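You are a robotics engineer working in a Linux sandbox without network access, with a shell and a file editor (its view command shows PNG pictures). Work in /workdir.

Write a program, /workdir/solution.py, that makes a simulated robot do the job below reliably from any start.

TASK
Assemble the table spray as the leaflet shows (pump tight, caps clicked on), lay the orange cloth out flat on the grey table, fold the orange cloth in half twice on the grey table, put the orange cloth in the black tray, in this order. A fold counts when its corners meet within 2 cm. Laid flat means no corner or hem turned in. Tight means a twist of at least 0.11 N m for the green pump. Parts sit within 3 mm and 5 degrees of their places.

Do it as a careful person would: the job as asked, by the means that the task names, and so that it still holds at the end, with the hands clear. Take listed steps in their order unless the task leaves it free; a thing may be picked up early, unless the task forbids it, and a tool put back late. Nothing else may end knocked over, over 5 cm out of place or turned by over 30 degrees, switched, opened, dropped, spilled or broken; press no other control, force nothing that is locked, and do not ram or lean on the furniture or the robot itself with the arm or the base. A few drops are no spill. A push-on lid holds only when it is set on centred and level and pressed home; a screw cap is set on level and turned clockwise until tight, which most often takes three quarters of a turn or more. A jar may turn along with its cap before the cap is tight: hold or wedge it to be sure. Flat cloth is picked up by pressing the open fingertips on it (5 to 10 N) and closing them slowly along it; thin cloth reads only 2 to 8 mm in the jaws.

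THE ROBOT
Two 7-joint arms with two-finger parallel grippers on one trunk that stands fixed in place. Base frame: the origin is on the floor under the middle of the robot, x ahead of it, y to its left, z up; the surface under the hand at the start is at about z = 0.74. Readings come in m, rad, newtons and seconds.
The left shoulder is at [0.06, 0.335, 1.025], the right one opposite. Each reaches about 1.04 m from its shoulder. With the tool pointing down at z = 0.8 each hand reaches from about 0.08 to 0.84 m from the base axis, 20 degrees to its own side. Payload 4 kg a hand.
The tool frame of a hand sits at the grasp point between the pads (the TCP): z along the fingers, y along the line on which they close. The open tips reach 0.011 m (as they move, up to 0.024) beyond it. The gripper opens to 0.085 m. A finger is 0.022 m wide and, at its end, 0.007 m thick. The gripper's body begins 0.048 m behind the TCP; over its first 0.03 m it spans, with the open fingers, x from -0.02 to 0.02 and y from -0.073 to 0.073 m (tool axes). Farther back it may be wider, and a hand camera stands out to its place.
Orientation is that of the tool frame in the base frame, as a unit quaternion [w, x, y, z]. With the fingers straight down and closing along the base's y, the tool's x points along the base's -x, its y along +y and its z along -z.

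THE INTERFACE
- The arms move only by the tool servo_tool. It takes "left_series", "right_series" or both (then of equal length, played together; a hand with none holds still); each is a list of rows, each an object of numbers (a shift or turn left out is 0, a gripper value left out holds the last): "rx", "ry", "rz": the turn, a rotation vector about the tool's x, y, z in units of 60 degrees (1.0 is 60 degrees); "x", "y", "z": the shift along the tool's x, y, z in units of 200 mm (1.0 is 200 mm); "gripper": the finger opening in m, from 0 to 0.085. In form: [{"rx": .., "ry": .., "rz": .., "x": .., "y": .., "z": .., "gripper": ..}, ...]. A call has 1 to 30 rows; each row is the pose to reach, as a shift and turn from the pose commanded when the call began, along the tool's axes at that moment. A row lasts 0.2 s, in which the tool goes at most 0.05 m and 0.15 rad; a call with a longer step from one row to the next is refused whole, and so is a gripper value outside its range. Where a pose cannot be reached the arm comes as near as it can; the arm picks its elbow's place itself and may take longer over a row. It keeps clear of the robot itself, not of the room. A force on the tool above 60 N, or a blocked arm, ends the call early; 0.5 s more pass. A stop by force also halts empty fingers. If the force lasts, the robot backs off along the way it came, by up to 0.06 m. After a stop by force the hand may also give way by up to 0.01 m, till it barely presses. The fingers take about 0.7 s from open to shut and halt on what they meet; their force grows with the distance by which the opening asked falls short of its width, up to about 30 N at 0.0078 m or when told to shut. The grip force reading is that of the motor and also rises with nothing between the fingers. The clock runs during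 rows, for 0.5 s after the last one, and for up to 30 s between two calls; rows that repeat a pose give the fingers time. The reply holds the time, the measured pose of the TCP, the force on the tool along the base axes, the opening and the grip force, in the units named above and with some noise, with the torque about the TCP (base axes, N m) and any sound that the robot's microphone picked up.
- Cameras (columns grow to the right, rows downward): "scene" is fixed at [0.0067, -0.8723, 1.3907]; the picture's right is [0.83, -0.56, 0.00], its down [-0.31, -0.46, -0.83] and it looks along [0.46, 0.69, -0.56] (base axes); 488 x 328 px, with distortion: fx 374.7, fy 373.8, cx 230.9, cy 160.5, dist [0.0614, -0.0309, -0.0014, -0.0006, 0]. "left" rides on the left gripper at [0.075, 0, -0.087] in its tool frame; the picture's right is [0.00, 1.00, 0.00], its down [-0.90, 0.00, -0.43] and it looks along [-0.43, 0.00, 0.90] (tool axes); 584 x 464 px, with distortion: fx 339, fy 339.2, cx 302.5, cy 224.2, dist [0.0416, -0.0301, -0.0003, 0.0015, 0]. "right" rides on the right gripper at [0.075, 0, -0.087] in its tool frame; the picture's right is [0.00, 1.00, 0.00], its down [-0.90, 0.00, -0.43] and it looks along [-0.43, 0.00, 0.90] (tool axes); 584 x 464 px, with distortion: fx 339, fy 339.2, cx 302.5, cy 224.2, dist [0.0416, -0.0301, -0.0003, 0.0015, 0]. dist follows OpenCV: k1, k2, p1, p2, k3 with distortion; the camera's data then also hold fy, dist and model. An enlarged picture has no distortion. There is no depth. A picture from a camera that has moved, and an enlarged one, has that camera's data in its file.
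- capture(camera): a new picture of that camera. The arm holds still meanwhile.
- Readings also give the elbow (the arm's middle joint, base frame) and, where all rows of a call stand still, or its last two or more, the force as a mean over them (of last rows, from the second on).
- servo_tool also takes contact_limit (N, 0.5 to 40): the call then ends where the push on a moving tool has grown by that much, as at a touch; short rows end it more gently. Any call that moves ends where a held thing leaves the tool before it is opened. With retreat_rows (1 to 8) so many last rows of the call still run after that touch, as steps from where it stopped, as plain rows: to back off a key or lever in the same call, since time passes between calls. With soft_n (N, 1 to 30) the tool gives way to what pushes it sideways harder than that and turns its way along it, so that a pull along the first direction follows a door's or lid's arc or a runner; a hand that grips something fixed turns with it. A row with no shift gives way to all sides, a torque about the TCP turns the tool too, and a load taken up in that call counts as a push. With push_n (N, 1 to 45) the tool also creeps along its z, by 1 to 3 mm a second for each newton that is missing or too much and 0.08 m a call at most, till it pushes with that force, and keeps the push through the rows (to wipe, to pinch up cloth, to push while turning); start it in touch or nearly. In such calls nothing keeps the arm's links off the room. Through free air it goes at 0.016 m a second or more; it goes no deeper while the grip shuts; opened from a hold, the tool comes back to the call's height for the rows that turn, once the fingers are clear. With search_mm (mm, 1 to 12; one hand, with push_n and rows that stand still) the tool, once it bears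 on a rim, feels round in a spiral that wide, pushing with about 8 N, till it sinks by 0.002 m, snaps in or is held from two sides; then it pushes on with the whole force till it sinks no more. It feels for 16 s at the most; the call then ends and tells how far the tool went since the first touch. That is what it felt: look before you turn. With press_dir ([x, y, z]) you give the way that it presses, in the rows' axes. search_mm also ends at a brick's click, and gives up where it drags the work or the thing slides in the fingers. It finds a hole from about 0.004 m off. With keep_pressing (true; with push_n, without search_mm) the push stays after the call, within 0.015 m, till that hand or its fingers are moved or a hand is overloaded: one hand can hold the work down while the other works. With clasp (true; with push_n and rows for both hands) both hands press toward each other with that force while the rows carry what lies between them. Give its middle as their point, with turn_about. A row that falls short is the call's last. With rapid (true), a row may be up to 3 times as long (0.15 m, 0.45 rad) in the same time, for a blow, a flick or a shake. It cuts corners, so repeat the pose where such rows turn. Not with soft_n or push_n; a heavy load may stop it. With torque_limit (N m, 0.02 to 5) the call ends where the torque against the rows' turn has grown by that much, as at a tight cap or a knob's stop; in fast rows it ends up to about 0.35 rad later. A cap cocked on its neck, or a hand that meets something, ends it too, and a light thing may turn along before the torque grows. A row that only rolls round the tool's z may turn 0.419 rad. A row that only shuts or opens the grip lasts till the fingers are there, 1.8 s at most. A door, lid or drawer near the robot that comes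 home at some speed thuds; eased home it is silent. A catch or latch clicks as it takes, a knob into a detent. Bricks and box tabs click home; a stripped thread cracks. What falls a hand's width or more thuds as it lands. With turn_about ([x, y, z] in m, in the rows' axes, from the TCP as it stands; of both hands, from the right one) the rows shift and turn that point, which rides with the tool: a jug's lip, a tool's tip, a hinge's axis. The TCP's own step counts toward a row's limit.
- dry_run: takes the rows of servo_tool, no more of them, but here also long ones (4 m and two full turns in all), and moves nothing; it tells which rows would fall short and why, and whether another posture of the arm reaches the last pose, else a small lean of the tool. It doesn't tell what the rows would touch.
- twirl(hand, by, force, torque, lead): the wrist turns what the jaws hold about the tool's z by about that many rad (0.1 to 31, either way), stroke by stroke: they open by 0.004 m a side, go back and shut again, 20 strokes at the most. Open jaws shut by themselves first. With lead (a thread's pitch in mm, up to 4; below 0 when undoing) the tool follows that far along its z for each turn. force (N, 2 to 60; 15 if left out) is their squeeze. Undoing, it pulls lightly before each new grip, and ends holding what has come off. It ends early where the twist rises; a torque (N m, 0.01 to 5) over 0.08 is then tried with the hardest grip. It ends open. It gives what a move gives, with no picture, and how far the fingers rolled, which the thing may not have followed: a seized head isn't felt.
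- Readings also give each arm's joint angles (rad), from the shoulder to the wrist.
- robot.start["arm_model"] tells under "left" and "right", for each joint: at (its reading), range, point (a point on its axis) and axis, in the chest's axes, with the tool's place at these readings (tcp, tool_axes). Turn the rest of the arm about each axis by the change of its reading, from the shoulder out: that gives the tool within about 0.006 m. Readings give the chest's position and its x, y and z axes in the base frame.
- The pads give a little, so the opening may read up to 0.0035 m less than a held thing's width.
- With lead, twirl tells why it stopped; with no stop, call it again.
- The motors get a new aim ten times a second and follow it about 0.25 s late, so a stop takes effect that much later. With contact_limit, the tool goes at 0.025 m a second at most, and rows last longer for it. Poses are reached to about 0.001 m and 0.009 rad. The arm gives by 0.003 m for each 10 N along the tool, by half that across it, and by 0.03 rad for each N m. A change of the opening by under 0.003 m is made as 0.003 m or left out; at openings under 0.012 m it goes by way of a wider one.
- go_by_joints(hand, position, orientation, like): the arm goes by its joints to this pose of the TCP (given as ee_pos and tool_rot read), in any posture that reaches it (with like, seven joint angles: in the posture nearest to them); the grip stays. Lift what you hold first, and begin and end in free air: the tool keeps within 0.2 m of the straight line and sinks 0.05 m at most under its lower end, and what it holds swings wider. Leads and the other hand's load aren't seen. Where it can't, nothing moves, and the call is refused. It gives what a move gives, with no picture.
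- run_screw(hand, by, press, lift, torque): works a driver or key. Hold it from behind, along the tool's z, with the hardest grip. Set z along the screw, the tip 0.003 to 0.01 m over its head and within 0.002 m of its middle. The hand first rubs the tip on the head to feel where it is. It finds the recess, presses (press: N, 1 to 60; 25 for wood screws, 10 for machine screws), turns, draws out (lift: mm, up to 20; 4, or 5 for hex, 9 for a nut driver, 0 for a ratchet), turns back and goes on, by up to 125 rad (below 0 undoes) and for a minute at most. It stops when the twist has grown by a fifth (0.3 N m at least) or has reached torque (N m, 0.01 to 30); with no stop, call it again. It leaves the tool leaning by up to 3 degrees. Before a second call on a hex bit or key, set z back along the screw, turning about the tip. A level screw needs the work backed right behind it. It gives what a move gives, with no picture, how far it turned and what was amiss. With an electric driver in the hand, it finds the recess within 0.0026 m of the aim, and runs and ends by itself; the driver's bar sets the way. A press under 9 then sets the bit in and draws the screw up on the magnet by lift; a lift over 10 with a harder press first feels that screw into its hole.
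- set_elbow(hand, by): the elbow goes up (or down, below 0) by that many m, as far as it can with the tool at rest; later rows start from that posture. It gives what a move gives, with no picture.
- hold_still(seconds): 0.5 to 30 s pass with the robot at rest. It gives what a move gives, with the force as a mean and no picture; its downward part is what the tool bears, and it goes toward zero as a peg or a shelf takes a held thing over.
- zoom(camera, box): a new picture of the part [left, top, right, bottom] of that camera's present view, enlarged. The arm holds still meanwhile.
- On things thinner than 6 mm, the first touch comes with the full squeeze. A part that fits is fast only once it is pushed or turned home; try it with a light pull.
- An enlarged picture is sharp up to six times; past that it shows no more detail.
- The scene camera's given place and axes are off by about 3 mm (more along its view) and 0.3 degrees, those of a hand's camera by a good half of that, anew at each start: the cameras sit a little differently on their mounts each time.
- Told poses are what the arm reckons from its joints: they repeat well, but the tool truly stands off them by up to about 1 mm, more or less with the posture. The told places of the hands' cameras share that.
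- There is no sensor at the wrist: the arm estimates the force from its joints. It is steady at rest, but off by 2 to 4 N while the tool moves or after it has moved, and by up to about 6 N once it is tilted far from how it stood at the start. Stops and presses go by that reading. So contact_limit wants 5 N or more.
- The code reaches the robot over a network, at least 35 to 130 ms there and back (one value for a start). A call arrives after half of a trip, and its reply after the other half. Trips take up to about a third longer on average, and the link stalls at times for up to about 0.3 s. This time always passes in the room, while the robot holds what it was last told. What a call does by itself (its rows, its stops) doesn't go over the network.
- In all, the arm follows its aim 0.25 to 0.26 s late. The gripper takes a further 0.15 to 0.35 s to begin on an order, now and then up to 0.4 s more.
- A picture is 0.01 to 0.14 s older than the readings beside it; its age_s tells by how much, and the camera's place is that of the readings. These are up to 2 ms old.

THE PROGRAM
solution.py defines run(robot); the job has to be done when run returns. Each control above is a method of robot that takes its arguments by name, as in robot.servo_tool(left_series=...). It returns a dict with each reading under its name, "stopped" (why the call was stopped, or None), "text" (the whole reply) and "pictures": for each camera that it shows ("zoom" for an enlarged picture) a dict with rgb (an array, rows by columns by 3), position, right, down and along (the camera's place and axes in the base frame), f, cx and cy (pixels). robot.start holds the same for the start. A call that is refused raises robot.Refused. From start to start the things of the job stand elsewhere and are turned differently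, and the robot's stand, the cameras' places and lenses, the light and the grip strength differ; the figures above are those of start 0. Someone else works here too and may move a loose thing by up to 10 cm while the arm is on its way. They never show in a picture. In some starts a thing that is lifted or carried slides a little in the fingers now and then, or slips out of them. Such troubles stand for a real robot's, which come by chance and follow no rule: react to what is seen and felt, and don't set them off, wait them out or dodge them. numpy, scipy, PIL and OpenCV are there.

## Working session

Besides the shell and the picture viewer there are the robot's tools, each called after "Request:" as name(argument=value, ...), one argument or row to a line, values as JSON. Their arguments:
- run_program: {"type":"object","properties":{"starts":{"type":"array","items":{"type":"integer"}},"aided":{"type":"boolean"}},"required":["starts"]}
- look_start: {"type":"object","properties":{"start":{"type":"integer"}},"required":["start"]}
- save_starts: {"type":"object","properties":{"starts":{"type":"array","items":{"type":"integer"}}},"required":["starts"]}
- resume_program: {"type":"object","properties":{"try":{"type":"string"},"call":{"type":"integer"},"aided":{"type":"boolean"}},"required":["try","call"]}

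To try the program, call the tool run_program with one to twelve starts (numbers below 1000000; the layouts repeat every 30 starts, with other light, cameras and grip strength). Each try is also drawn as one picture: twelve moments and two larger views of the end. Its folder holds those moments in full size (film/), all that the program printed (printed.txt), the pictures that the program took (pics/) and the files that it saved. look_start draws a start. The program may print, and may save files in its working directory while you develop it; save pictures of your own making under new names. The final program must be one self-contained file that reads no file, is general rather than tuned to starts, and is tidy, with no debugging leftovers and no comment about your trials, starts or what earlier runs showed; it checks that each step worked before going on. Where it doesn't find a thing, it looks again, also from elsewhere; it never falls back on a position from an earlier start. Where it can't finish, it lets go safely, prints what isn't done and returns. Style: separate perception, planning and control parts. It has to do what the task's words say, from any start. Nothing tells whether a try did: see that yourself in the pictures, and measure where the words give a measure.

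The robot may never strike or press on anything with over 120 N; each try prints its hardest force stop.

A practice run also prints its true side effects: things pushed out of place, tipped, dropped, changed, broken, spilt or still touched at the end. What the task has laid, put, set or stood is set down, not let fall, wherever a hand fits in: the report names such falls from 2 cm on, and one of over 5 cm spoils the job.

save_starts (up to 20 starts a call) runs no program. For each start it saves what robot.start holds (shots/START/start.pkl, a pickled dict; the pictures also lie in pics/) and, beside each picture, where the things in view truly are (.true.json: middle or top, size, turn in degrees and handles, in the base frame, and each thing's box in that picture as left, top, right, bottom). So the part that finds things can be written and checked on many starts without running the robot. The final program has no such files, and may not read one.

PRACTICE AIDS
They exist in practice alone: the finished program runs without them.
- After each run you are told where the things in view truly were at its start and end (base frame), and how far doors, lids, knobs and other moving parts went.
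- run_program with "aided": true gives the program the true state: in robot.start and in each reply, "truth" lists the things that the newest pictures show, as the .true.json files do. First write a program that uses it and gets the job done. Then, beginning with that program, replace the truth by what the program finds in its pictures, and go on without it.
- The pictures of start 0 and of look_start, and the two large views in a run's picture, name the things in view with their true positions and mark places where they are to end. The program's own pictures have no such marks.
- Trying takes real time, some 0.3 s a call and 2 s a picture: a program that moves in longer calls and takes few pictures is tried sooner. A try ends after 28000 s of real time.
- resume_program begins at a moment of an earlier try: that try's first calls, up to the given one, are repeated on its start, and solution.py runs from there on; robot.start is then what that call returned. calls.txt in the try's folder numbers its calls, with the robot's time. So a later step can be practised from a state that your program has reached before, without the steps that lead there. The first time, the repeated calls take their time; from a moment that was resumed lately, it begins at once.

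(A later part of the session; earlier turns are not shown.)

```bash
cd /workdir && cat src/22_cloth.py src/28_survey.py src/30_planning.py
```

```text
# ======================================================================================
# Perception: the cloth
# ======================================================================================

CLOTH_SIDE = 0.295
STEP = 0.002                                      # between the points of an outline


@dataclass(frozen=True)
class Cloth:
    """The cloth from above: its outline (anticlockwise), where that is hem, and hems that lie inside it."""
    outline: np.ndarray
    hem: np.ndarray
    seams: np.ndarray
    whole: bool

    @property
    def area(self):
        return cv2.contourArea(self.outline.astype(np.float32))

    @property
    def centre(self):
        return (self.outline.min(axis=0) + self.outline.max(axis=0)) / 2

    def as_heap(self):
        hull = cv2.approxPolyDP(cv2.convexHull(self.outline.astype(np.float32)), 0.004, True)
        return Heap(hull[:, 0].astype(float), 0.05)

    def point(self, index):
        return self.outline[index % len(self.outline)]

    def stretch(self, index, start, end):
        """Indices of the outline from start to end (m) onward from index."""
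        return (index + np.arange(round(start / STEP), round(end / STEP) + 1)) % len(self.outline)

    def depth(self, xy):
        """How far a point lies inside the outline."""
        return cv2.pointPolygonTest(self.outline.astype(np.float32), (float(xy[0]), float(xy[1])), True)

    def bends(self, span=0.02):
        """The outline's turn at each point, in degrees; convex is positive."""
        shift = round(span / STEP)
        before, after = self.outline - np.roll(self.outline, shift, 0), np.roll(self.outline, -shift, 0) - self.outline
        return np.degrees(np.arctan2(before[:, 0] * after[:, 1] - before[:, 1] * after[:, 0], (before * after).sum(1)))

    def true_corners(self):
        """Indices of the roughly square tips that have a hem on both sides."""
        bends = self.bends()
        tips = np.flatnonzero((bends == ndimage.maximum_filter1d(bends, 21, mode="wrap")) & (bends > 50) & (bends < 128))
        return [int(tip) for tip in tips if self.hem[self.stretch(tip, -0.022, 0.022)].mean() > 0.62]

    def quadrangle(self):
        """The four corners where the sides' lines meet, and how far the outline stays short of each."""
        box = cv2.boxPoints(cv2.minAreaRect(self.outline.astype(np.float32) * 1000)) / 1000
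        tips = sorted(int(np.argmin(np.linalg.norm(self.outline - corner, axis=1))) for corner in box)
        corners = []
        for tip in tips:
            (p, a), (q, b) = (line_through(self.outline[self.stretch(tip, *part)])
                              for part in ((-0.07, -0.02), (0.02, 0.07)))
            across = a @ left_of(b)
            corners.append(p + a * ((q - p) @ left_of(b)) / across if abs(across) > 0.3 else self.point(tip))
        return np.array(corners), np.array([max(0.0, -self.depth(corner)) for corner in corners])


def line_through(points):
    middle = points.mean(axis=0)
    return middle, np.linalg.svd(points - middle, full_matrices=False)[2][0]


def side_lengths(corners):
    return np.linalg.norm(corners - np.roll(corners, -1, axis=0), axis=1)


def resampled(loop):
    """A closed line as points STEP apart, anticlockwise."""
    if cv2.contourArea(loop.astype(np.float32), oriented=True) < 0:
        loop = loop[::-1]
    loop = ndimage.gaussian_filter1d(np.asarray(loop, float), 1.2, axis=0, mode="wrap")
    loop = np.vstack([loop, loop[:1]])
    run = np.r_[0, np.cumsum(np.linalg.norm(np.diff(loop, axis=0), axis=1))]
    marks = np.arange(0, run[-1] - STEP / 2, STEP)
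    return np.c_[np.interp(marks, run, loop[:, 0]), np.interp(marks, run, loop[:, 1])]


def find_cloth(view, height=0.004):
    """The largest orange patch, or None. The hem is yellower than the rest."""
    patches, _ = cv2.findContours(view.colours()["orange"].astype(np.uint8), cv2.RETR_EXTERNAL, cv2.CHAIN_APPROX_NONE)
    if not patches:
        return None
    patch = max(patches, key=cv2.contourArea)
    outline = view.on_level(patch[:, 0], height)
    if len(patch) < 40 or not 0.003 < cv2.contourArea(outline.astype(np.float32)) < 0.3:
        return None
    outline = resampled(outline)
    inside = cv2.drawContours(np.zeros(view.clear.shape, np.uint8), [patch], -1, 1, -1)
    hidden = cv2.dilate(np.pad(~view.clear, 1, constant_values=True).astype(np.uint8), np.ones((5, 5)))[1:-1, 1:-1]

    pixel = (view.origin[2] - TABLE_Z) / view.matrix[0, 0]
    smooth = cv2.GaussianBlur(view.rgb, (0, 0), 0.0008 / pixel)
    tint = smooth[..., 1] / np.maximum(smooth[..., 0], 0.02)
    tint /= np.median(tint[inside > 0])
    along = np.roll(outline, -3, 0) - np.roll(outline, 3, 0)
    inward = np.c_[-along[:, 1], along[:, 0]] / np.maximum(np.linalg.norm(along, axis=1, keepdims=True), 1e-9)
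    band = np.mean([view.sample(tint, on_table(outline + inward * depth, height)) for depth in (0.003, 0.0045)], axis=0)
    hem = ndimage.uniform_filter1d(np.nan_to_num(band), 3, mode="wrap") > 1.11
    rows, columns = np.nonzero((tint > 1.14) & (cv2.distanceTransform(inside, cv2.DIST_L2, 3) * pixel > 0.013))
    seams = view.on_level(np.c_[columns, rows], height) if len(rows) else np.zeros((0, 2))
    return Cloth(outline, hem, np.unique(np.round(seams / STEP), axis=0) * STEP, not (hidden & inside).any())

@dataclass
class Room:
    """Where things were last seen."""
    edge: float                                   # x of the table's near edge
    left_end: float                               # y up to which the table is seen to go
    leaflet: Block
    tray: Block = None
    cloth: Cloth = None
    stand: np.ndarray = None
    places: dict = field(default_factory=dict)    # of the bottle and of the parts that are still loose
    bottle_height: float = BOTTLE.height

    def fixtures(self):
        return [self.leaflet, self.tray, Post(self.stand, 0.041, 0.092)]

    def solids(self, without=()):
        """What the hands have to keep off."""
        heights = {part: part.stands + part.height for part in PARTS} | {BOTTLE: self.bottle_height}
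        posts = [Post(xy, part.radius, heights[part]) for part, xy in self.places.items() if part not in without]
        return self.fixtures()[:2 if PUMP in without else 3] + posts

    def obstacles(self, without=()):
        return self.solids(without) + [self.cloth.as_heap()]

    def loose(self):
        return [xy for part, xy in self.places.items() if part is not BOTTLE]

    def note(self, part, xy):
        self.places[part] = xy
        if part is PUMP and norm(xy - (xy if self.stand is None else self.stand)) < 0.12:
            self.stand = xy


# ======================================================================================
# Planning: reach and clearance
# ======================================================================================

UPPER_ARM, FOREARM = 0.4208, 0.3143
TRAVEL_Z = 1.02
AMPLE = 0.03                                      # more clearance than this is worth no more

HAND_BALLS = np.array([
    [0, 0, -0.07, 0.024], [0, 0.022, -0.08, 0.022], [0, -0.022, -0.08, 0.022],
    [0, 0.055, -0.072, 0.018], [0, -0.055, -0.072, 0.018],
    [0, 0, -0.125, 0.041], [0, 0, -0.165, 0.041], [0, 0, -0.21, 0.043], [0, 0, -0.26, 0.05], [0, 0, -0.31, 0.065],
    [0.08, 0, -0.098, 0.021], [0.052, 0, -0.115, 0.012], [0.056, 0.022, -0.152, 0.024], [0.056, -0.022, -0.152, 0.024],
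    [-0.039, 0, -0.095, 0.024], [-0.039, 0, -0.108, 0.022]])


def finger_balls(opening):
    """Spheres (x, y, z, radius) in the tool frame round both fingers."""
    tip, half = tip_reach(opening), opening / 2
    one = [[x, half + 0.004, tip - back, 0.0065] for x in (-0.006, 0.006) for back in (0.006, 0.018, 0.03)]
    one += [[0, half + 0.016, tip - 0.052, 0.017], [0, half / 2 + 0.037, tip - 0.07, 0.017]]
    return np.array(one + [[x, -y, z, radius] for x, y, z, radius in one])


def hand_balls(pose, opening):
    balls = np.vstack([HAND_BALLS, finger_balls(opening)])
    return pose.p + balls[:, :3] @ pose.axes.T, balls[:, 3]


def elbow_place(side, pose):
    """About where the arm puts its elbow: up, and a little to the outside."""
    line = pose.wrist - SHOULDER[side]
    length = min(max(norm(line), 0.2), UPPER_ARM + FOREARM)
    along = (UPPER_ARM ** 2 - FOREARM ** 2 + length ** 2) / (2 * length)
    way, outward = unit(line), np.array([-0.2, math.copysign(0.25, SHOULDER[side][1]), 1.0])
    return SHOULDER[side] + way * along + unit(outward - way * (outward @ way)) * math.sqrt(
        max(UPPER_ARM ** 2 - along ** 2, 0.0))


def reach_margin(side, pose):
    """How far (m; angles scaled to suit) the pose lies inside what the arm can do."""
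    line = pose.wrist - SHOULDER[side]
    bend = math.degrees(math.acos(np.clip(unit(pose.wrist - elbow_place(side, pose)) @ pose.axes[:, 2], -1, 1)))
    centres, radii = hand_balls(pose, 0.04)
    columns = min(float((Post(shoulder[:2], 0.07, 0.36).distance(centres) - radii).min()) for shoulder in SHOULDER.values())
    return min(0.725 - norm(line), norm(line) - 0.255, norm(line[:2]) - 0.12, (113 - bend) * 0.003,
               (162 - abs(wrist_roll(side, pose))) * 0.002, columns - 0.01)


def clearance(pose, opening, solids):
    centres, radii = hand_balls(pose, opening)
    body = len(HAND_BALLS)
    gaps = [(centres[:body, 2] - radii[:body]).min() - TABLE_Z]
    return float(min(gaps + [(solid.distance(centres) - radii).min() for solid in solids]))


def arm_balls(side, pose, opening):
    centres, radii = hand_balls(pose, opening)
    links = np.vstack([np.linspace(pose.wrist, elbow_place(side, pose), 7),
                       np.linspace(elbow_place(side, pose), SHOULDER[side], 8)])
    return np.vstack([centres, links]), np.r_[radii, np.full(len(links), 0.06)]


def arm_gap(poses, opening):
    """The least distance between the two arms."""
    (a, ra), (b, rb) = (arm_balls(side, poses[side], opening) for side in SIDES)
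    return float((np.linalg.norm(a[:, None] - b[None], axis=2) - ra[:, None] - rb[None]).min())


def fitness(side, poses, opening, solids):
    """The tightest margin of one hand over the poses; below zero they will not do."""
    return min([AMPLE] + [min(reach_margin(side, pose), clearance(pose, opening, solids) - 0.005) for pose in poses])


def pair_gap(routes, opening):
    return min([AMPLE] + [arm_gap(dict(zip(SIDES, poses)), opening) - 0.015
                          for poses in zip(routes["left"], routes["right"])])


def best(options):
    """Of (score, plan) pairs, the one with the highest score."""
    return max(options, key=lambda option: option[0], default=(-math.inf, None))


def overhead(side, pose):
    """The pose raised to the height for travel, or as near to that as the arm reaches."""
    line = pose.wrist - SHOULDER[side]
    headroom = math.sqrt(max(0.72 ** 2 - line[:2] @ line[:2], 0.0)) - line[2]
    return pose.raised(max(0.0, min(TRAVEL_Z - pose.p[2], headroom)))


def parked(side):
    """Where an idle hand waits, out of the other's way and out of its pictures."""
    return Pose(np.array([0.33, math.copysign(0.5, SHOULDER[side][1]), 1.04]), 180.0)


def plan_view(xy, height, solids, sides=SIDES):
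    """A hand and a pose whose camera looks straight down on xy, from as near that height as it can."""
    def rate(side, lower, back, yaw):
        lean = -heading(yaw) * 15 + AHEAD * math.degrees(back / (height - lower))
        pose = Pose(np.zeros(3), yaw, lean).placing(CAMERA_AT, at(xy - AHEAD * back, height - lower))
        margin = min(fitness(side, [pose], 0.085, solids), 0.01)
        nearer = -abs(xy[1] - SHOULDER[side][1])
        return 30 * margin - lower - 1.5 * back - 2e-4 * abs(yaw - 180) + 0.01 * nearer, (side, pose)

    return best(rate(side, lower, back, yaw) for side in sides for lower in (0.0, 0.03, 0.06, 0.1)
                for back in (0.0, 0.04, 0.09) for yaw in (180.0, 90.0, 270.0))[1]
```

```bash
cd /workdir && cat src/32_plan_cloth.py src/40_control.py
```

```text
# ======================================================================================
# Planning: the cloth
# ======================================================================================

HEM_PINCH, RIDGE_PINCH, SPINE_PINCH = 0.04, 0.055, 0.04       # openings from which the pads close
HOLD_SPAN = 0.272                                 # between two hands that hold the ends of an edge
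LAY_STROKE = 0.32


@dataclass(frozen=True)
class Pinch:
    """Where the pads close on the cloth: square to the line along, which points to the other hand."""
    xy: np.ndarray
    along: np.ndarray

    @property
    def yaws(self):
        return bearing(self.along), bearing(self.along) + 180.0


@dataclass(frozen=True)
class Mat:
    """The free patch of table where the cloth is worked; a stroke that lays it out ends at x = end."""
    end: float
    y: float

    @property
    def centre(self):
        return np.array([self.end + 0.03 - CLOTH_SIDE / 2, self.y])

    def as_block(self):
        return Block(self.centre, 0.0, (CLOTH_SIDE / 2, CLOTH_SIDE / 2), 0.02)


def fingertips(xy, height, yaw, lean=(0.0, 0.0), opening=0.0):
    return Pose(np.zeros(3), yaw, np.array(lean, float)).placing([0, 0, tip_reach(opening)], at(xy, height))


def stroke(end, way, hanging, drag, yaw, tilt=np.zeros(2), leans=(0.0, 0.0), low=0.012):
    """Poses that lay a hanging cloth down: its hem just touches and is drawn along, and the rest follows it."""
    start = end - way * (hanging + drag)
    marks = ((start, hanging + 0.04, leans[0]), (start, hanging + 0.01, leans[0]),
             (start + way * 0.045, hanging - 0.016, leans[0]), (end - way * drag * 0.55, low + 0.01, leans[1]),
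             (end, low, leans[1]))
    return [fingertips(xy, height, yaw, tilt - way * lean) for xy, height, lean in marks]


def lay_stroke(mat, y, yaw, tilt, hanging=0.27):
    poses = stroke(np.array([mat.end, y]), AHEAD, 0.27, LAY_STROKE - 0.27, yaw, tilt, leans=(15.0, 0.0))
    return [pose.raised(hanging - 0.27) for pose in poses[:3]] + poses[3:]


def keeps_wound(side, first, last):
    """Whether the wrist can make the turn from one pose to the other without going round the other way."""
    return abs(wrist_roll(side, last) - wrist_roll(side, first) - (last.yaw - first.yaw)) < 120


def route_fitness(side, route, opening, solids):
    return fitness(side, route, opening, solids) - (0.0 if keeps_wound(side, route[0], route[-1]) else 1.0)


def best_together(choices, opening, solids):
    """Of each hand's possible routes, those that suit the room and each other best."""
    rated = {side: sorted(((route_fitness(side, route, opening, solids) - 1e-4 * norm(route[0].lean), route)
                           for route in routes), key=lambda option: -option[0])[:4]
             for side, routes in choices.items()}
    if len(rated) == 1:
        return best((score, {side: route}) for side, options in rated.items() for score, route in options)
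    return best((min(a, b, pair_gap({"left": left, "right": right}, opening)), {"left": left, "right": right})
                for a, left in rated["left"] for b, right in rated["right"])


def plan_mat(edge, solids):
    """The patch that keeps the cloth and both hands farthest from everything."""
    def rate(mat):
        square = np.array([(x, y) for x in np.linspace(-1, 1, 7) for y in np.linspace(-1, 1, 7)]) * CLOTH_SIDE / 2
        room = min(float(solid.distance(on_table(mat.centre + square, 0.005)).min()) for solid in solids)
        on_top = mat.centre[0] - CLOTH_SIDE / 2 - edge
        hands = min(max(fitness(side, lay_stroke(mat, mat.y + sign * HOLD_SPAN / 2, yaw, np.zeros(2))[::4],
                                HEM_PINCH, solids) for yaw in (90.0, 270.0)) for side, sign in zip(SIDES, (1, -1)))
        return min(room, on_top, hands + 0.005, 0.02) + 0.1 * (min(room, 0.07) + min(on_top, 0.06) + hands)

    return best((rate(Mat(end, y)), Mat(end, y)) for y in np.arange(-0.3, 0.31, 0.015)
                for end in np.arange(0.0, 0.11, 0.015) + max(edge + 0.275, 0.205 + LAY_STROKE))[1]


def hem_pinch(cloth, index, way):
    """A pinch on the outline a little onward from index, one pad on the table and one well on the cloth."""
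    for offset in np.arange(0.013, 0.04, 0.004):
        place = index + way * round(offset / STEP)
        along = unit(cloth.point(place + way * 12) - cloth.point(place - way * 3))
        inward = left_of(along) * way
        if cloth.depth(cloth.point(place) + inward * HEM_PINCH) > 0.006:
            break
    return Pinch(cloth.point(place) + inward * (HEM_PINCH / 2 - 0.003), along)


def hem_run(cloth, corner, way, corners):
    """How far the hem follows the outline from a corner, and whether it ends at the next corner."""
    bends, count = cloth.bends(0.012), len(cloth.outline)
    for steps in range(8, round(0.33 / STEP)):
        index = (corner + way * steps) % count
        if index in corners:
            return steps * STEP, True
        if not cloth.hem[(index + way * np.arange(4)) % count].any() or bends[index] < -50:
            return steps * STEP, False
    return 0.24, False


def clutter(cloth, pinch):
    """From 0 to 1: how much of other layers' hems shows round a pinch."""
    return min(1.0, np.count_nonzero(np.linalg.norm(cloth.seams - pinch.xy, axis=1) < 0.03) / 40)


def ways_to_hold(cloth):
    """(worth, two pinches, the length of cloth between them), best first: a whole edge, then a corner and as much
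    of its edge as shows, then any two places on the outline."""
    corners, holds = cloth.true_corners(), []
    for corner in corners:
        for way in (1, -1):
            run, closed = hem_run(cloth, corner, way, corners)
            for length in np.arange(run, 0.125, -0.025):
                pair = hem_pinch(cloth, corner, way), hem_pinch(cloth, corner + way * round(length / STEP), -way)
                whole_edge = closed and length == run and run > 0.2
                worth = 0.3 + min(length, 0.29) + 0.3 * whole_edge - 0.2 * sum(clutter(cloth, pinch) for pinch in pair)
                holds.append((worth, pair, HOLD_SPAN if whole_edge else min(length - 0.026, HOLD_SPAN)))
    places = sorted({*corners, *range(0, len(cloth.outline), 20)})
    for first in places:
        for second in places:
            apart = norm(cloth.point(first) - cloth.point(second))
            if 0.13 < apart < 0.26 and 0 < (second - first) % len(cloth.outline) < len(cloth.outline) / 2:
                pair = hem_pinch(cloth, first, 1), hem_pinch(cloth, second, -1)
                hems = cloth.hem[cloth.stretch(first, 0, 0.03)].mean() + cloth.hem[cloth.stretch(second, -0.03, 0)].mean()
                holds.append((0.1 * hems + 0.12 * (first in corners or second in corners) + 0.1 * apart, pair, apart))
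    return sorted(holds, key=lambda hold: -hold[0])


def hang_places(mat, span, corner_side):
    """The y of each hand; the one with the corner stays at the mat's side, so that the rest falls onto the mat."""
    middle = mat.y + (HOLD_SPAN - span) / 2 * (1 if corner_side == "left" else -1)
    return {"left": middle + span / 2, "right": middle - span / 2}


@dataclass(frozen=True)
class Lay:
    """Both hands' pinches, their attitudes while the cloth hangs, and the hand that has the corner."""
    pinches: dict
    hangs: dict
    span: float
    corner_side: str


def plan_lay(cloth, mat, solids, chance, daring):
    """The best hold that the hands can take; daring lets chance favour other ones."""
    holds = [(worth + daring * chance.random(), pair, span) for worth, pair, span in ways_to_hold(cloth)]
    plans = []
    for worth, pair, span in sorted(holds, key=lambda hold: -hold[0])[:24]:
        if plans and worth < best(plans)[0]:
            break
        for hands in (SIDES, SIDES[::-1]):
            places, choices = hang_places(mat, span, hands[0]), {}
            for side, pinch, other in zip(hands, pair, pair[::-1]):
                inward = -LEFTWARD if side == "left" else LEFTWARD
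                turn = nearest_turn(bearing(inward) - bearing(pinch.along), 0.0)
                choices[side] = [[fingertips(pinch.xy, 0.0, yaw, unit(other.xy - pinch.xy) * tilt, HEM_PINCH),
                                  *lay_stroke(mat, places[side], yaw + turn, inward * (12.0 if span < 0.2 else 0.0))[::4]]
                                 for yaw in pinch.yaws for tilt in (0.0, 15.0, -15.0)]
            score, routes = best_together(choices, HEM_PINCH, solids)
            swing = abs(nearest_turn(bearing(routes["left"][0].p - routes["right"][0].p), 90.0) - 90.0)
            if score > -0.004 and swing < 125:
                plans.append((worth + score - AMPLE - swing * 3e-4,
                              Lay({side: routes[side][0] for side in SIDES}, {side: routes[side][-1] for side in SIDES},
                                  span, hands[0])))
    return best(plans)[1]


def plan_shake_out(cloth, mat, solids, chance):
    """One hand takes the cloth anywhere at its edge and draws it out, so that layers which lay together part."""
    for index in chance.permutation(len(cloth.outline))[:40]:
        pinch = hem_pinch(cloth, int(index), 1)
        score, routes = best(best_together({side: [[fingertips(pinch.xy, 0.0, yaw, opening=HEM_PINCH),
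                                                    *lay_stroke(mat, mat.y, yaw, np.zeros(2), 0.31)]
                                                   for yaw in pinch.yaws]}, HEM_PINCH, solids) for side in SIDES)
        if score > 0:
            return routes
    return None


def lift_and_stroke(pinch, yaw, opening, tilt, end, way, turn, hanging, **style):
    """The route of one hand that pinches up a ridge, lifts the cloth by it and lays it down behind it."""
    above = [fingertips(pinch.xy, height, yaw, pinch.along * tilt) for height in (0.03, hanging + 0.04)]
    return [fingertips(pinch.xy, 0.0, yaw, pinch.along * tilt, opening), *above,
            *stroke(end, way, hanging, yaw=yaw + turn, tilt=heading(bearing(pinch.along) + turn) * tilt, **style)]


def plan_fold(ends, way, centre, solids, hands=SIDES, lean=0.0, opening=RIDGE_PINCH, drag=0.055):
    """Routes that fold the cloth in half along the line between the two ends, the crease ending toward way."""
    along, middle = unit(ends[1] - ends[0]), ends.mean(axis=0)
    turn = (bearing(way) - bearing(along)) % 180.0 - 90.0
    half = norm(ends[1] - ends[0]) / 2 - 0.016 if len(hands) == 2 else 0.0
    options = []
    for signs in ((1, -1), (-1, 1)):
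        choices = {}
        for side, sign in zip(hands, signs):
            pinch = Pinch(middle + along * sign * half, -along * sign)
            end = centre + way * 0.06 + heading(bearing(along) + turn) * sign * half
            choices[side] = [lift_and_stroke(pinch, yaw, opening, 12.0 if 0 < half < 0.1 else 0.0, end, way, turn,
                                             CLOTH_SIDE / 2 - opening / 2 + 0.005, drag=drag, leans=(0.0, lean), low=0.012)
                             for yaw in pinch.yaws]
        options.append(best_together(choices, opening, solids))
    return best(options)


def swing_round(held, goals):
    """Routes that raise the cloth and turn the line between the hands, without shortening it much on the way."""
    routes = {side: [] for side in SIDES}
    lines = [poses["left"].p[:2] - poses["right"].p[:2] for poses in (held, goals)]
    angles = nearest_turn(bearing(lines[0]), bearing(lines[1])), bearing(lines[1])
    for share, risen in ((0.0, 0.22), (0.33, 0.58), (0.66, 0.85), (1.0, 1.0)):
        between = {side: held[side].toward(replace(goals[side], yaw=nearest_turn(
            goals[side].yaw, held[side].yaw + angles[1] - angles[0])), share) for side in SIDES}
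        middle = (between["left"].p[:2] + between["right"].p[:2]) / 2
        arm = heading(angles[0] + share * (angles[1] - angles[0])) * norm(lines[1]) / 2
        for side, sign in zip(SIDES, (1, -1)):
            z = held[side].p[2] + risen * (goals[side].p[2] - held[side].p[2])
            routes[side].append(replace(between[side], p=np.r_[middle + sign * arm, z]))
    return routes
# ======================================================================================
# Control
# ======================================================================================

MAX_ROWS = 30
FAST, GENTLE, SLOW = 0.045, 0.025, 0.008          # metres a row
TURN_STEP = 7.5                                   # degrees a row


class Arms:
    """Both arms, their grippers and the cameras."""

    def __init__(self, robot):
        self.robot = robot
        self.state = dict(robot.start)
        self.busy = set()                         # hands that hold something down and must stay

    def call(self, control, **arguments):
        reply = getattr(self.robot, control)(**arguments)
        self.state.update(reply)
        return reply

    # ---- readings

    def pose(self, side):
        """The measured pose, its yaw counted so that it tells how far the wrist is wound up."""
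        pose = Pose.from_reading(self.state[side + "_ee_pos"], self.state[side + "_tool_rot"])
        roll = math.degrees(self.state[side + "_joint angles"][6]) * (1 if side == "right" else -1)
        return replace(pose, yaw=nearest_turn(pose.yaw, neutral_yaw(side, pose) + roll))

    def opening(self, side):
        return self.state[side + "_opening"]

    def force(self, side):
        return np.array(self.state[side + "_wrist_force"])

    # ---- motion

    def play(self, tracks, grips=None, **options):
        """Runs through a list of poses for each hand, one a row; grips holds an opening or one for each row."""
        count = len(next(iter(tracks.values())))
        grips = {side: np.broadcast_to(grip, count) for side, grip in (grips or {}).items()}
        for first in range(0, count, MAX_ROWS):
            series = {}
            for side, track in tracks.items():
                rows = self._rows(self.pose(side), track[first:first + MAX_ROWS])
                for row, grip in zip(rows, grips[side][first:] if side in grips else ()):
                    row["gripper"] = float(grip)
                series[side + "_series"] = rows
            reply = self.call("servo_tool", **series, **options)
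            if reply["stopped"] or any("out of reach" in key for key in reply):
                break
        return reply

    @staticmethod
    def _rows(origin, poses):
        """Rows from origin through the poses; a step that is too long is cut down to what a row allows."""
        back, rows = origin.axes.T, []
        shift, turn = np.zeros(3), Rotation.identity()
        for pose in poses:
            step = back @ (pose.p - origin.p) - shift
            twist = (turn.inv() * Rotation.from_matrix(back @ pose.axes)).as_rotvec()
            shift = shift + step * min(1.0, 0.049 / max(norm(step), 1e-9))
            turn = turn * Rotation.from_rotvec(twist * min(1.0, 0.147 / max(norm(twist), 1e-9)))
            values = [*(shift / 0.2), *(turn.as_rotvec(degrees=True) / 60.0)]
            rows.append(dict(zip(("x", "y", "z", "rx", "ry", "rz"), map(float, values))))
        return rows

    def tracks(self, routes, speed, wound=False):
        """Poses, one a row, that take each hand through its waypoints, the hands in step."""
        last = {side: self.pose(side) for side in routes}
        tracks = {side: [] for side in routes}
        for waypoints in zip(*routes.values()):
            goals = dict(zip(routes, waypoints))
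            if not wound:
                goals = {side: replace(goal, yaw=neutral_yaw(side, goal) + wrist_roll(side, goal))
                         for side, goal in goals.items()}
            rows = max(max(norm(goal.p - last[side].p) / speed,
                           math.hypot(goal.yaw - last[side].yaw, norm(goal.lean - last[side].lean)) / TURN_STEP)
                       for side, goal in goals.items())
            rows = math.ceil(rows) if rows > 0.1 or not any(tracks.values()) else 0
            for side, goal in goals.items():
                tracks[side] += [last[side].toward(goal, (k + 1) / rows) for k in range(rows)]
            last = goals
        return tracks

    def move_all(self, routes, speed=FAST, grips=None, rest=0, **options):
        tracks = self.tracks(routes, speed)
        return self.play({side: track + track[-1:] * rest for side, track in tracks.items()}, grips, **options)

    def move(self, side, *waypoints, speed=FAST, grip=None, rest=0, **options):
        return self.move_all({side: waypoints}, speed, None if grip is None else {side: grip}, rest, **options)

    def miss(self, side, goal):
        return norm(self.pose(side).p - goal.p)

    def settle(self, side, goal, within=0.0004):
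        """Corrects the last fraction of a millimetre."""
        for _ in range(3):
            if self.miss(side, goal) < within:
                break
            self.move(side, goal, speed=SLOW, rest=1)

    def stand(self, sides, grips, **options):
        """Rows without motion, one for each opening in grips."""
        return self.call("servo_tool", **{side + "_series": [{"gripper": float(grip)} for grip in grips]
                                          for side in sides}, **options)

    def grip(self, side, opening):
        self.stand([side], [opening])
        return self.opening(side)

    # ---- travel

    def go(self, poses, grip=None):
        """Takes hands to poses by way of a height that clears what stands on the table; idle ones are parked first."""
        idle = {side: parked(side) for side in SIDES
                if side not in poses and side not in self.busy and self.miss(side, parked(side)) > 0.02}
        for goals in filter(None, (idle, poses)):
            routes = {side: [overhead(side, self.pose(side)), overhead(side, goal), goal] for side, goal in goals.items()}
            self.move_all(routes, grips={side: grip for side in goals if side in poses and grip is not None})

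    def go_alone(self, side, pose, grip=None):
        self.go({side: pose}, grip)

    # ---- pictures

    def capture(self, side):
        return View(self.call("capture", camera=side)["pictures"][side])

    def zoom(self, side, view, points, margin):
        """An enlarged picture of the part of the present view that holds the points."""
        return View(self.call("zoom", camera=side, box=view.box_round(points, margin))["pictures"]["zoom"], view.grey)
```

```bash
cd /workdir && cat src/41_survey.py src/42_cloth_work.py dev/common.py dev/rec.py tools/build.sh
```

```text
VIEW_SHIFTS = ((0.0, 0.0), (-0.06, 0.05), (0.04, 0.1))


def mirrored(pose):
    """The left hand's pose, and its like for the right hand."""
    return {"left": [pose], "right": [replace(pose, p=pose.p * [1, -1, 1])]}


def look_ahead(arms):
    """Finds the leaflet in pairs of pictures taken a little apart."""
    for x, z, lean in ((0.42, 1.08, 30.0), (0.46, 1.12, 20.0), (0.36, 1.05, 40.0)):
        views = []
        for y in (0.12, 0.24):
            arms.move_all(mirrored(Pose(np.array([x, y, z]), 0.0, AHEAD * lean)))
            views.append([arms.capture(side) for side in SIDES])
        leaflet = find_leaflet(np.vstack([stereo_points(*pair) for pair in zip(*views)]))
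        if leaflet is not None:
            return leaflet
    raise Trouble("the leaflet is nowhere to be seen")


def look_down(arms, sides, shift=(0.0, 0.0)):
    """Pictures of each hand's half of the table."""
    views = {side: [] for side in sides}
    for spot in ((0.58, 0.36), (0.40, 0.38), (0.48, 0.16)):
        routes = mirrored(Pose(np.zeros(3), 180.0, AHEAD * 20).placing(CAMERA_AT, at(np.add(spot, shift), 0.44)))
        arms.go({side: routes[side][0] for side in sides})
        for side in sides:
            views[side].append(arms.capture(side))
    return views


def note_part(room, views, part, mark=None, height=None, ruled_out=()):
    """Notes where the part, or the mark on top of it, shows most clearly; tells whether that is clear enough."""
    solids = [room.leaflet] + [Post(xy, 0.02, 0.0) for xy in ruled_out]
    clearness, xy = find_part(views, mark or part, (room.edge, -0.12), (0.8, 0.62), solids, height)
    if clearness > CLEAR_MARK:
        room.note(part, xy)
    return clearness > CLEAR_MARK


def survey(arms):
    leaflet = look_ahead(arms)
    for shift in VIEW_SHIFTS:
        views = look_down(arms, SIDES, shift)
        every = views["left"] + views["right"]
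        room = Room(find_edge(every, AHEAD, 0.1, 0.5), -(find_edge(every, -LEFTWARD, -0.75, -0.4) or -0.65), leaflet)
        clearness, room.tray = best(find_tray(view) for view in views["right"])
        room.cloth = best((cloth.whole + cloth.area, cloth) for cloth in map(find_cloth, every) if cloth is not None)[1]
        if room.edge and room.cloth and clearness > CLEAR_TRAY and all(note_part(room, views["left"], part) for part in PARTS):
            return room
    raise Trouble("not all of the job's things are to be seen")




class ClothWork:
    """Lays the cloth flat, folds it twice and puts it in the tray."""

    def __init__(self, arms, room, mat):
        self.arms, self.room, self.mat = arms, room, mat
        self.place = room.cloth
        self.chance = np.random.default_rng(0)

    def look(self, height=0.5):
        """The whole cloth, from straight above."""
        for spot in [self.place] + [self.place + 0.15 * heading(angle) for angle in (0, 90, 180, 270)]:
            for _ in range(3):
                side, pose = plan_view(spot, height, self.room.solids())
                self.arms.go_alone(side, pose, 0.085)
                view = self.arms.capture(side)
                cloth = find_cloth(view)
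                if cloth is None:
                    break
                if cloth.whole and norm(cloth.centre - view.origin[:2]) < 0.06:
                    close = find_cloth(self.arms.zoom(side, view, on_table(cloth.outline), 14))
                    self.place = cloth.centre
                    return close if close is not None and close.whole else cloth
                spot, height = cloth.centre, height if cloth.whole else 0.55
            if cloth is not None:
                self.place = cloth.centre
                return cloth
        raise Trouble("the cloth is nowhere to be seen")

    def pinch(self, poses, opening, press):
        """Presses the open pads on the cloth and closes them along it; tells whether each hand has some."""
        arms = self.arms
        arms.go(poses={side: pose.raised(0.05) for side, pose in poses.items()}, grip=opening)
        arms.move_all({side: [pose.raised(0.008)] for side, pose in poses.items()}, speed=0.012, contact_limit=15)
        arms.stand(poses, [opening] * 7, push_n=press)
        arms.stand(poses, [*np.linspace(opening, 0, 5)[1:], 0], push_n=press)
        arms.move_all({side: [arms.pose(side).raised(0.012)] for side in poses}, speed=0.006)
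        return self.holding(poses)

    def holding(self, sides):
        return all(self.arms.opening(side) > 0.0007 for side in sides)

    def let_go(self, sides, opening):
        arms = self.arms
        arms.stand(sides, [opening])
        backed = {side: arms.pose(side).shifted(-0.035 * arms.pose(side).axes[:, 2]) for side in sides}
        arms.move_all({side: [pose, pose.raised(0.06)] for side, pose in backed.items()}, speed=0.015)

    def stretch(self, hang, span, most):
        """Moves the hands apart until the cloth between them is taut; gives their distance then."""
        arms = self.arms
        for _ in range(3):
            arms.move_all(hang(most), speed=0.004, contact_limit=5)
            line = arms.pose("left").p - arms.pose("right").p
            span = min(most, span + norm(line) - norm(hang(span)["left"][0].p - hang(span)["right"][0].p))
            if (arms.force("right") - arms.force("left")) @ unit(line) > 3.0 or span > most - 0.004:
                break
        return span - 0.004

    def lay(self, plan):
        """Lifts the cloth by two places, lets it hang and draws it down onto the mat."""
        arms, mat = self.arms, self.mat
        if not self.pinch(plan.pinches, HEM_PINCH, 7):
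            return self.let_go(SIDES, 0.055)
        held = {side: arms.pose(side) for side in SIDES}
        line = held["left"].p[:2] - held["right"].p[:2]
        slack = max(min(norm(line), plan.span) - 0.015, 0.11)

        def hang(span):
            return {side: [fingertips([mat.end - LAY_STROKE + 0.08, y], 0.34, plan.hangs[side].yaw, plan.hangs[side].lean)]
                    for side, y in hang_places(mat, plan.span, plan.corner_side).items()
                    for y in [y + (span - plan.span) / 2 * (1 if side == "left" else -1)]}

        arms.move_all(swing_round(held, {side: poses[0] for side, poses in hang(slack).items()}), speed=0.03)
        span = self.stretch(hang, slack, min(plan.span + 0.06, 0.29))
        hanging = 0.27 + 0.35 * max(0.0, HOLD_SPAN - span)
        strokes = {side: lay_stroke(mat, y, plan.hangs[side].yaw, plan.hangs[side].lean, hanging)
                   for side, y in hang_places(mat, span, plan.corner_side).items()}
        self.draw_down(strokes, 0.016)
        self.let_go(SIDES, 0.055)
        self.place = mat.centre + AHEAD * 0.02

    def draw_down(self, routes, speed):
        """Runs the routes, with a rest for the cloth to hang still before their last three poses."""
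        self.arms.move_all({side: route[:-3] for side, route in routes.items()}, speed=0.016, rest=2)
        self.arms.move_all({side: route[-3:] for side, route in routes.items()}, speed=speed)

    def lift_and_lay(self, routes, opening, press, release):
        if self.pinch({side: route[0] for side, route in routes.items()}, opening, press):
            self.draw_down({side: route[1:] for side, route in routes.items()}, 0.011)
        self.let_go(list(routes), release)
import pickle, time
_LOG=open('log.txt','w')
def log(*a): print(*a,file=_LOG,flush=True)
TRUTH={}
np.set_printoptions(precision=4,suppress=True,linewidth=200)
def start_id(robot):
    p=np.array(robot.start['left_ee_pos']+robot.start['right_ee_pos'])
    return int(np.argmin(np.abs(np.array(STARTS)-p).sum(1)))
_call=Arms.call
_N=[0]
def _logged(self,control,**kw):
    rep=_call(self,control,**kw); _N[0]+=1
    for t in rep.get('truth') or []: TRUTH[t['name']]=t
    if control not in('capture','zoom'):
        sides=[s for s in SIDES if s+'_series' in kw or kw.get('hand')==s]
        opt={k:v for k,v in kw.items() if not k.endswith('series')}
        s=''.join(f" {h[0].upper()} {rep[h+'_ee_pos']} y{self.pose(h).yaw:.0f} l{np.round(self.pose(h).lean)} F{rep[h+'_wrist_force']} o{rep[h+'_opening']} g{rep[h+'_finger_force']:.0f}" for h in sides)
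        extra={k:v for k,v in rep.items() if not k.startswith(('left_','right_','chest','left joints','right joints')) and k not in('text','truth','pictures','time_s','stopped') and not k.startswith('stopped in')}
        log(f"  [{_N[0]}] {rep['time_s']} {control[:5]} {opt or ''}{s} {(rep['stopped'] or '').replace('the force on the tool changed by as much as was asked','TOUCH').replace('stopped in row','r').split('; the commanded pose now')[0][:160]} {extra or ''}")
    return rep
Arms.call=_logged
def cl(tag=''):
    t=TRUTH['orange cloth']; log('CLOTH',tag,t['own_corners'],t['lies_open'],t['top_z']); return np.array(t['own_corners'])
def snap(arms,cam,name,box=None):
    pic=arms.call('capture',camera=cam)['pictures'][cam] if box is None else arms.call('zoom',camera=cam,box=[int(b) for b in box])['pictures']['zoom']
    pickle.dump((pic,dict(TRUTH)),open(f'{_N[0]:03d}_{name}.pkl','wb')); return pic
def tipshot(arms,side,name,w=70):
    return snap(arms,side,name,[302-w,275-w*0.9,302+w,275+w*0.7])
def sym(side,p,closing,lean=(0,0)):
    c=[Pose(p,closing+k,np.array(lean,float)) for k in(90,-90)]
    return min(c,key=lambda q:abs(wrist_roll(side,q)))
_cap,_zoom=Arms.capture,Arms.zoom
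SAVE=[True]
def _save(v,kind):
    if SAVE[0]: pickle.dump((_PIC[0],dict(TRUTH),v.grey),open(f'{_N[0]:03d}_{kind}.pkl','wb'))
    return v
_PIC=[None]; _vinit=View.__init__
def _init(self,p,grey=None): _PIC[0]=p; _vinit(self,p,grey)
View.__init__=_init
Arms.capture=lambda s,*a,**k:_save(_cap(s,*a,**k),'cap')
Arms.zoom=lambda s,*a,**k:_save(_zoom(s,*a,**k),'zoom')
def mm(a): return np.round(np.array(a)*1000).astype(int).tolist()
def spread(tag):
    C=np.array(TRUTH['orange cloth']['own_corners']); d=(C-C.mean(0))[:,:2]
    log('SPREAD',tag,mm(d),'z',mm(C[:,2]-TABLE_Z),'max',mm(max(norm((a-b)[:2]) for a in C for b in C)),TRUTH['orange cloth']['lies_open']); return max(norm((a-b)[:2]) for a in C for b in C)
#!/bin/bash
# build.sh [dev files...]: src only if none
cd /workdir
if [ $# -eq 0 ]; then cat src/*.py > solution.py; else cat src/*.py dev/starts.py dev/common.py "$@" > solution.py; fi
python3 tools/check.py && date
```

```bash
cd /workdir && cat src/43_assembly.py src/34_plan_spray.py
```

```text
class Assembly:
    """Puts the ring, the pump, the button and the cover on the bottle."""

    def __init__(self, arms, room):
        self.arms, self.room = arms, room
        self.hold = None                          # the right hand's pose while it has the bottle
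        self.squint = np.zeros(2)                 # the left camera's error, in axes that turn with the hand
        self.top = BOTTLE                         # the part whose mark shows on the bottle
        self.tilt = 0.0                           # of the left hand against the part in it

    # ---- looking

    def sight(self, part, xy, height, yaw):
        """The exact place of the part's mark, if it is near xy."""
        for _ in range(3):
            self.arms.go_alone("left", sight_pose(xy, height, yaw))
            view = self.arms.capture("left")
            clearness, seen = find_part([view], part, xy - 0.02, xy + 0.02, height=height)
            if clearness < FAINT_MARK:
                return None
            if norm(seen - view.origin[:2]) < 0.0055:
                seen = centre_mark(self.arms.zoom("left", view, on_table([seen], height), 50), part, seen, height)
                return None if seen is None else seen - self.squint @ [heading(yaw), heading(yaw + 90)]
            xy = seen
        return None

    def still_there(self, side, part, xy, height):
        """A last glance before the hand goes down."""
        clearness, seen = find_part([self.arms.capture(side)], part, xy - 0.01, xy + 0.01, height=height)
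        log("GLANCE", side, part.name, clearness, mm(seen - xy))
        return clearness > 0.5 * FAINT_MARK and norm(seen - xy) < 0.012

    @property
    def top_height(self):
        return self.top.seat + self.top.mark_height

    def find_bottle(self, yaw=None):
        """Measures where the bottle stands, and looks round if it has gone."""
        room = self.room
        for attempt in range(4):
            way = yaw if yaw is not None else plan_attitude(
                lambda yaw, _: [sight_pose(room.places[BOTTLE], self.top_height, yaw)], 0.04, room.solids(), self.hold)[1]
            xy = self.sight(self.top, room.places[BOTTLE], self.top_height, way)
            if xy is not None:
                room.note(BOTTLE, xy)
                return xy
            self.look_round(BOTTLE, attempt)
        raise Trouble("the bottle is not to be seen standing")

    def calibrate(self):
        """Measures the bottle from two opposite sides; half the difference is the camera's error."""
        room = self.room
        for _ in range(3):
            yaw = plan_attitude(lambda yaw, _: [sight_pose(room.places[BOTTLE], BOTTLE.height, yaw + turn)
                                                for turn in (0.0, 180.0)], 0.085, room.solids())[1]
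            first, second = self.find_bottle(yaw), self.find_bottle(yaw + 180.0)
            if norm(first - second) < 0.011:
                self.squint = np.array([heading(yaw), heading(yaw + 90)]) @ (first - second) / 2
                return room.note(BOTTLE, (first + second) / 2)
        raise Trouble("the camera's pictures do not agree")

    def look_round(self, missed, attempt):
        """Finds the loose things anew, each time from other places; every other time, not where one was missed."""
        self.let_bottle_go()
        room, views = self.room, look_down(self.arms, ["left"], VIEW_SHIFTS[attempt % len(VIEW_SHIFTS)])["left"]
        for part, xy in list(room.places.items()):
            mark = (self.top, self.top_height) if part is BOTTLE else (part, None)
            note_part(room, views, part, *mark, ruled_out=[xy] if part is missed and attempt % 2 else [])

    # ---- the bottle

    def shift_bottle(self, spot, yaw):
        """Carries the bottle to the spot, so near the table that it would stay upright if it slipped."""
        arms, room = self.arms, self.room
        grasp = grip_pose(BOTTLE, room.places[BOTTLE], room.bottle_height - BOTTLE.height, yaw)
        goal = grasp.shifted(np.r_[spot - room.places[BOTTLE], 0.0])
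        if self.close_on(self.top, room.places[BOTTLE], self.top_height, grasp, 0.062):
            arms.move("left", grasp.raised(0.004), speed=0.004)
            arms.move("left", goal.raised(0.004), speed=0.012, contact_limit=8)
            arms.move("left", arms.pose("left").at_z(goal.p[2] - 0.002), speed=0.002, contact_limit=5)
            room.note(BOTTLE, arms.pose("left").p[:2])
        arms.grip("left", 0.062)
        arms.move("left", arms.pose("left").raised(0.07), speed=GENTLE)
        self.find_bottle()

    def hold_bottle(self):
        arms, room = self.arms, self.room
        for _ in range(4):
            margin, pose = plan_hold(room.places[BOTTLE], room)
            log("HOLD", margin, bearing(pose.lean), norm(pose.lean))
            if margin < -0.004:
                break
            arms.go_alone("right", pose.raised(room.bottle_height + 0.012), 0.085)
            if self.still_there("right", self.top, room.places[BOTTLE], self.top_height):
                if not arms.move("right", pose, speed=0.015, contact_limit=12)["stopped"]:
                    arms.stand(["right"], [0.056, 0.05, 0.046, 0.042, 0.0, 0.0])
                log("JOINTS", np.degrees(arms.state["right_joint angles"]).round(), bearing(pose.wrist - SHOULDER["right"]), arms.state["right_elbow"], elbow_place("right", pose))
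                self.hold = pose
                arms.busy.add("right")
                if self.gripping("right", BOTTLE):
                    return
                self.let_bottle_go()
            self.find_bottle()
        raise Trouble("the bottle cannot be held")

    def let_bottle_go(self):
        if self.hold is not None:
            self.arms.go({"left": parked("left")})
            self.arms.grip("right", 0.085)
            self.arms.move("right", self.hold.raised(self.room.bottle_height + 0.012), speed=GENTLE)
            self.hold = None
            self.arms.busy.clear()

    # ---- the parts

    def gripping(self, side, part):
        return -0.0045 < self.arms.opening(side) - 2 * part.radius < 0.0015

    def close_on(self, part, xy, height, grasp, opening):
        """Goes down round the part whose mark is at xy and that height, and shuts the fingers."""
        arms = self.arms
        arms.go_alone("left", grasp.raised(0.06), opening)
        if not self.still_there("left", part, xy, height):
            return False
        for _ in range(2):
            if arms.miss("left", grasp) > 0.002:
                arms.move("left", grasp, speed=SLOW, contact_limit=7)
        if arms.miss("left", grasp) > 0.002:
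            return False
        arms.settle("left", grasp)
        return arms.grip("left", 0.0) > 0.008

    def take(self, part):
        arms, room = self.arms, self.room
        for attempt in range(6):
            margin, yaw, tilt = plan_pick(part, room, self.hold)
            if margin < min(0.006, plan_pick(part, room, None)[0]):
                self.let_bottle_go()
                margin, yaw, tilt = plan_pick(part, room, None)
            log("PICK", part.name, margin, yaw, tilt)
            xy = self.sight(part, room.places[part], part.stands + part.mark_height, yaw)
            if xy is None:
                self.look_round(part, attempt)
                continue
            room.note(part, xy)
            grasp = grip_pose(part, xy, part.stands, yaw, tilt)
            if self.close_on(part, xy, part.stands + part.mark_height, grasp, open_for(part)) and self.gripping("left", part):
                arms.move("left", grasp.raised(0.095 if part is PUMP else 0.01), speed=0.012)
                if self.gripping("left", part):
                    del room.places[part]
                    self.tilt = tilt
                    return
            arms.grip("left", open_for(part))
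        raise Trouble(f"the {part.name} cannot be taken")

    def bring(self, part):
        """Lowers the part onto the bottle till it bears; gives the pose that it has when it is seated."""
        arms, room = self.arms, self.room
        while True:
            if self.hold is None:
                self.find_bottle()
                self.hold_bottle()
            yaw = plan_fitting(part, room, self.hold, self.tilt)
            xy = self.find_bottle(yaw)
            if self.hold is not None:
                break
        above = grip_pose(part, xy + SKEW, room.bottle_height + 0.008, yaw, self.tilt)
        seated = grip_pose(part, xy + SKEW, part.seat, yaw, self.tilt)
        arms.move("left", above.at_z(max(arms.pose("left").p[2], above.p[2])), above, speed=GENTLE)
        arms.settle("left", above, 0.0003)
        HOOK("above", part)
        arms.move("left", seated, speed=0.004, contact_limit=6)
        HOOK("bears", part)
        return seated

    def short_of(self, seated):
        return self.arms.pose("left").p[2] - seated.p[2]

    def feel_in(self, push):
        down = [float(value) for value in self.arms.pose("left").axes.T @ -UP]
        return self.arms.stand(["left"], [0.0] * 3, push_n=push, search_mm=3, press_dir=down)

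    def leave(self, part):
        self.arms.grip("left", 2 * part.radius + 0.012)
        self.arms.move("left", self.arms.pose("left").raised(0.06), speed=GENTLE)
        self.room.bottle_height = max(self.room.bottle_height, part.seat + part.height)
        HOOK("left", part)

    def slip_on(self, part):
        seated = self.bring(part)
        if self.short_of(seated) > 0.003:
            self.feel_in(5)
            HOOK("felt", part)
        self.leave(part)

    def screw_on(self, part):
        seated = self.bring(part)
        if self.short_of(seated) > 0.0095:
            self.feel_in(6)
            HOOK("felt", part)
        for _ in range(3):
            reply = self.arms.call("twirl", hand="left", by=20.0, force=15.0, torque=TIGHT, lead=3.0)
            log("TWIRL", reply["text"][-500:])
            HOOK("twirled", part)
            if reply["stopped"] or "twist" in reply["text"]:
                break
        self.leave(part)
        self.top = part

    def click_on(self, part):
        seated = self.bring(part)
        self.feel_in(20)
        HOOK("felt", part)
        self.leave(part)

    def run(self):
        self.calibrate()
        station = plan_station(self.room)
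        if station is not None:
            self.shift_bottle(*station)
        for part, fit in ((RING, self.slip_on), (PUMP, self.screw_on), (BUTTON, self.click_on), (COVER, self.click_on)):
            self.take(part)
            fit(part)
        self.top = COVER
        self.let_bottle_go()
        self.find_bottle()

    def set_aside(self, mat):
        """Takes the finished spray out of the cloth's way."""
        def worth(spot):
            return min(spot[1] - mat.y, 0.33) - 0.05 * norm(spot - self.room.places[BOTTLE])

        for _ in range(2):
            plan = next(plan_shift(self.room, worth), None) if worth(self.room.places[BOTTLE]) < 0.27 else None
            if plan is not None and worth(plan[0]) > worth(self.room.places[BOTTLE]) + 0.02:
                self.shift_bottle(*plan)


# ======================================================================================
# Planning: the spray. The right hand holds the bottle from the side, the left one brings the parts.
# ======================================================================================

SIGHT_RANGE = 0.25                                # from the camera down to a mark that is measured
HOLD_HEIGHT, HOLD_BEYOND = 0.056, 0.012           # the holding hand's TCP over the table; the bottle's axis ahead of it
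YAWS = np.arange(0.0, 360.0, 15.0)


def sight_pose(xy, height, yaw):
    return Pose(np.zeros(3), yaw).placing(CAMERA_AT, at(xy, height + SIGHT_RANGE))


def grip_pose(part, xy, underside, yaw, tilt=0.0):
    """The left hand's pose with the upright part in it; a tilt turns the hand about the line on which it closes."""
    pads = at(xy, underside + part.grip - 0.02 + 0.011 * abs(math.sin(math.radians(tilt))))
    return Pose(np.zeros(3), yaw, heading(yaw) * tilt).placing([0, 0, 0.02], pads)


def open_for(part):
    return 2 * part.radius + 0.02


def beside(other, poses, opening):
    """The left hand's margin to the right one, which stands still at other."""
    if other is None:
        return AMPLE
    return min([AMPLE] + [arm_gap({"left": pose, "right": other}, opening) for pose in poses])


def plan_attitude(route, opening, solids, other=None, tilts=(0.0,)):
    """(margin, yaw, tilt) for the left hand, where route gives its poses for a yaw and a tilt."""
    def rate(yaw, tilt):
        poses = route(yaw, tilt)
        margin = min(fitness("left", poses, opening, solids), beside(other, poses, opening))
        worth = min(margin, 0.02) - 2e-5 * abs(wrist_roll("left", poses[0])) - 0.0012 * abs(tilt)
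        return worth, (margin, float(yaw), tilt)

    return best(rate(yaw, tilt) for tilt in tilts for yaw in YAWS)[1]


def plan_pick(part, room, other):
    """(margin, yaw, tilt) for measuring a part, taking it and carrying it to the bottle."""
    xy = room.places[part]
    margin, yaw, tilt = plan_attitude(
        lambda yaw, tilt: [grip_pose(part, xy, part.stands, yaw, tilt), sight_pose(xy, part.stands + part.mark_height, yaw)],
        open_for(part), room.solids([part]), other, (0.0,) if part is PUMP else (0.0, 12.0, -12.0))
    carried = [overhead("left", Pose(at(place, 0.1), yaw)).raised(0.025 - part.grip)
               for place in np.linspace(xy, room.places[BOTTLE], 5)[:-1]]
    return min(margin, beside(other, carried, 2 * part.radius)), yaw, tilt


def plan_fitting(part, room, other, tilt):
    """The yaw for measuring the bottle with the part in hand, and for setting the part on it."""
    def route(yaw, tilt):
        sight = sight_pose(room.places[BOTTLE], BOTTLE.height, yaw)
        return [grip_pose(part, room.places[BOTTLE], part.seat, yaw, tilt), sight, sight.raised(0.025 - part.grip)]

    return plan_attitude(route, 2 * part.radius + 0.012, room.solids([BOTTLE]), other, (tilt,))[1]


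def plan_hold(xy, room):
    """(margin, pose) for the right hand on a bottle at xy, its camera up and its arm far from the loose parts."""
    def rate(azimuth, dip):
        way = heading(azimuth)
        pose = Pose(at(xy - way * HOLD_BEYOND, HOLD_HEIGHT), azimuth + 180.0, way * (90.0 - dip))
        askew = abs(azimuth - bearing(pose.wrist - SHOULDER["right"]) - 8.0)
        margin = min(fitness("right", [pose, pose.raised(0.06), overhead("right", pose)], 0.085, solids),
                     (askew - 30.0) * 0.001)      # a level hand in line with its arm winds the wrist to its stops
        if margin > 0:
            margin = min(margin, max(beside(pose, [grip_pose(RING, xy, RING.seat, azimuth + turn)], 0.04)
                                     for turn in (90.0, 180.0, 270.0)))
        arm = np.linspace(pose.p, pose.wrist, 8)[2:, :2]
        apart = min([0.14] + [np.linalg.norm(arm - place, axis=1).min() for place in room.loose()])
        return min(margin, 0.008) + 0.04 * apart - 1e-4 * dip + 2e-5 * askew, (margin, pose)

    solids = room.obstacles([BOTTLE])
    return best(rate(azimuth, dip) for azimuth in np.arange(0.0, 161.0, 8.0) for dip in (10.0, 16.0))[1]


def plan_shift(room, worth, count=12):
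    """(goal, yaw) for carrying the bottle straight across free table, just off it, to the spot of most worth."""
    start, solids = room.places[BOTTLE], room.obstacles([BOTTLE])
    spots = grid((room.edge + 0.07, -0.1), (0.76, room.left_end - 0.06), 0.025).reshape(-1, 2)
    paths = on_table(np.linspace(start, spots, 30)[1:], 0.005)
    gaps = np.min([solid.distance(paths.reshape(-1, 3)) for solid in solids], axis=0).reshape(paths.shape[:2])
    free = (gaps.min(axis=0) > BOTTLE.radius + np.minimum(0.008, gaps[0].min() - BOTTLE.radius)) & (gaps[-1] > 0.055)
    underside = room.bottle_height - BOTTLE.height
    for spot in sorted(spots[free], key=lambda spot: -worth(spot))[:count]:
        margin, yaw, _ = plan_attitude(
            lambda yaw, _: [grip_pose(BOTTLE, xy, underside, yaw) for xy in np.linspace(start, spot, 4)], 0.06, solids)
        if margin > 0.003:
            yield spot, yaw


def plan_station(room):
    """Where to take the bottle so that the hands have room round it; None if they have that where it stands."""
    def roomy(xy):
        return min([0.1] + [norm(xy - place) for place in room.loose()])

    start = room.places[BOTTLE]
    if plan_hold(start, room)[0] > 0.004 and roomy(start) > 0.06:
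        return None
    return next(((spot, yaw) for spot, yaw in plan_shift(room, lambda spot: roomy(spot) - 0.1 * norm(spot - start), 80)
                 if plan_hold(spot, room)[0] > 0.008), None)
```

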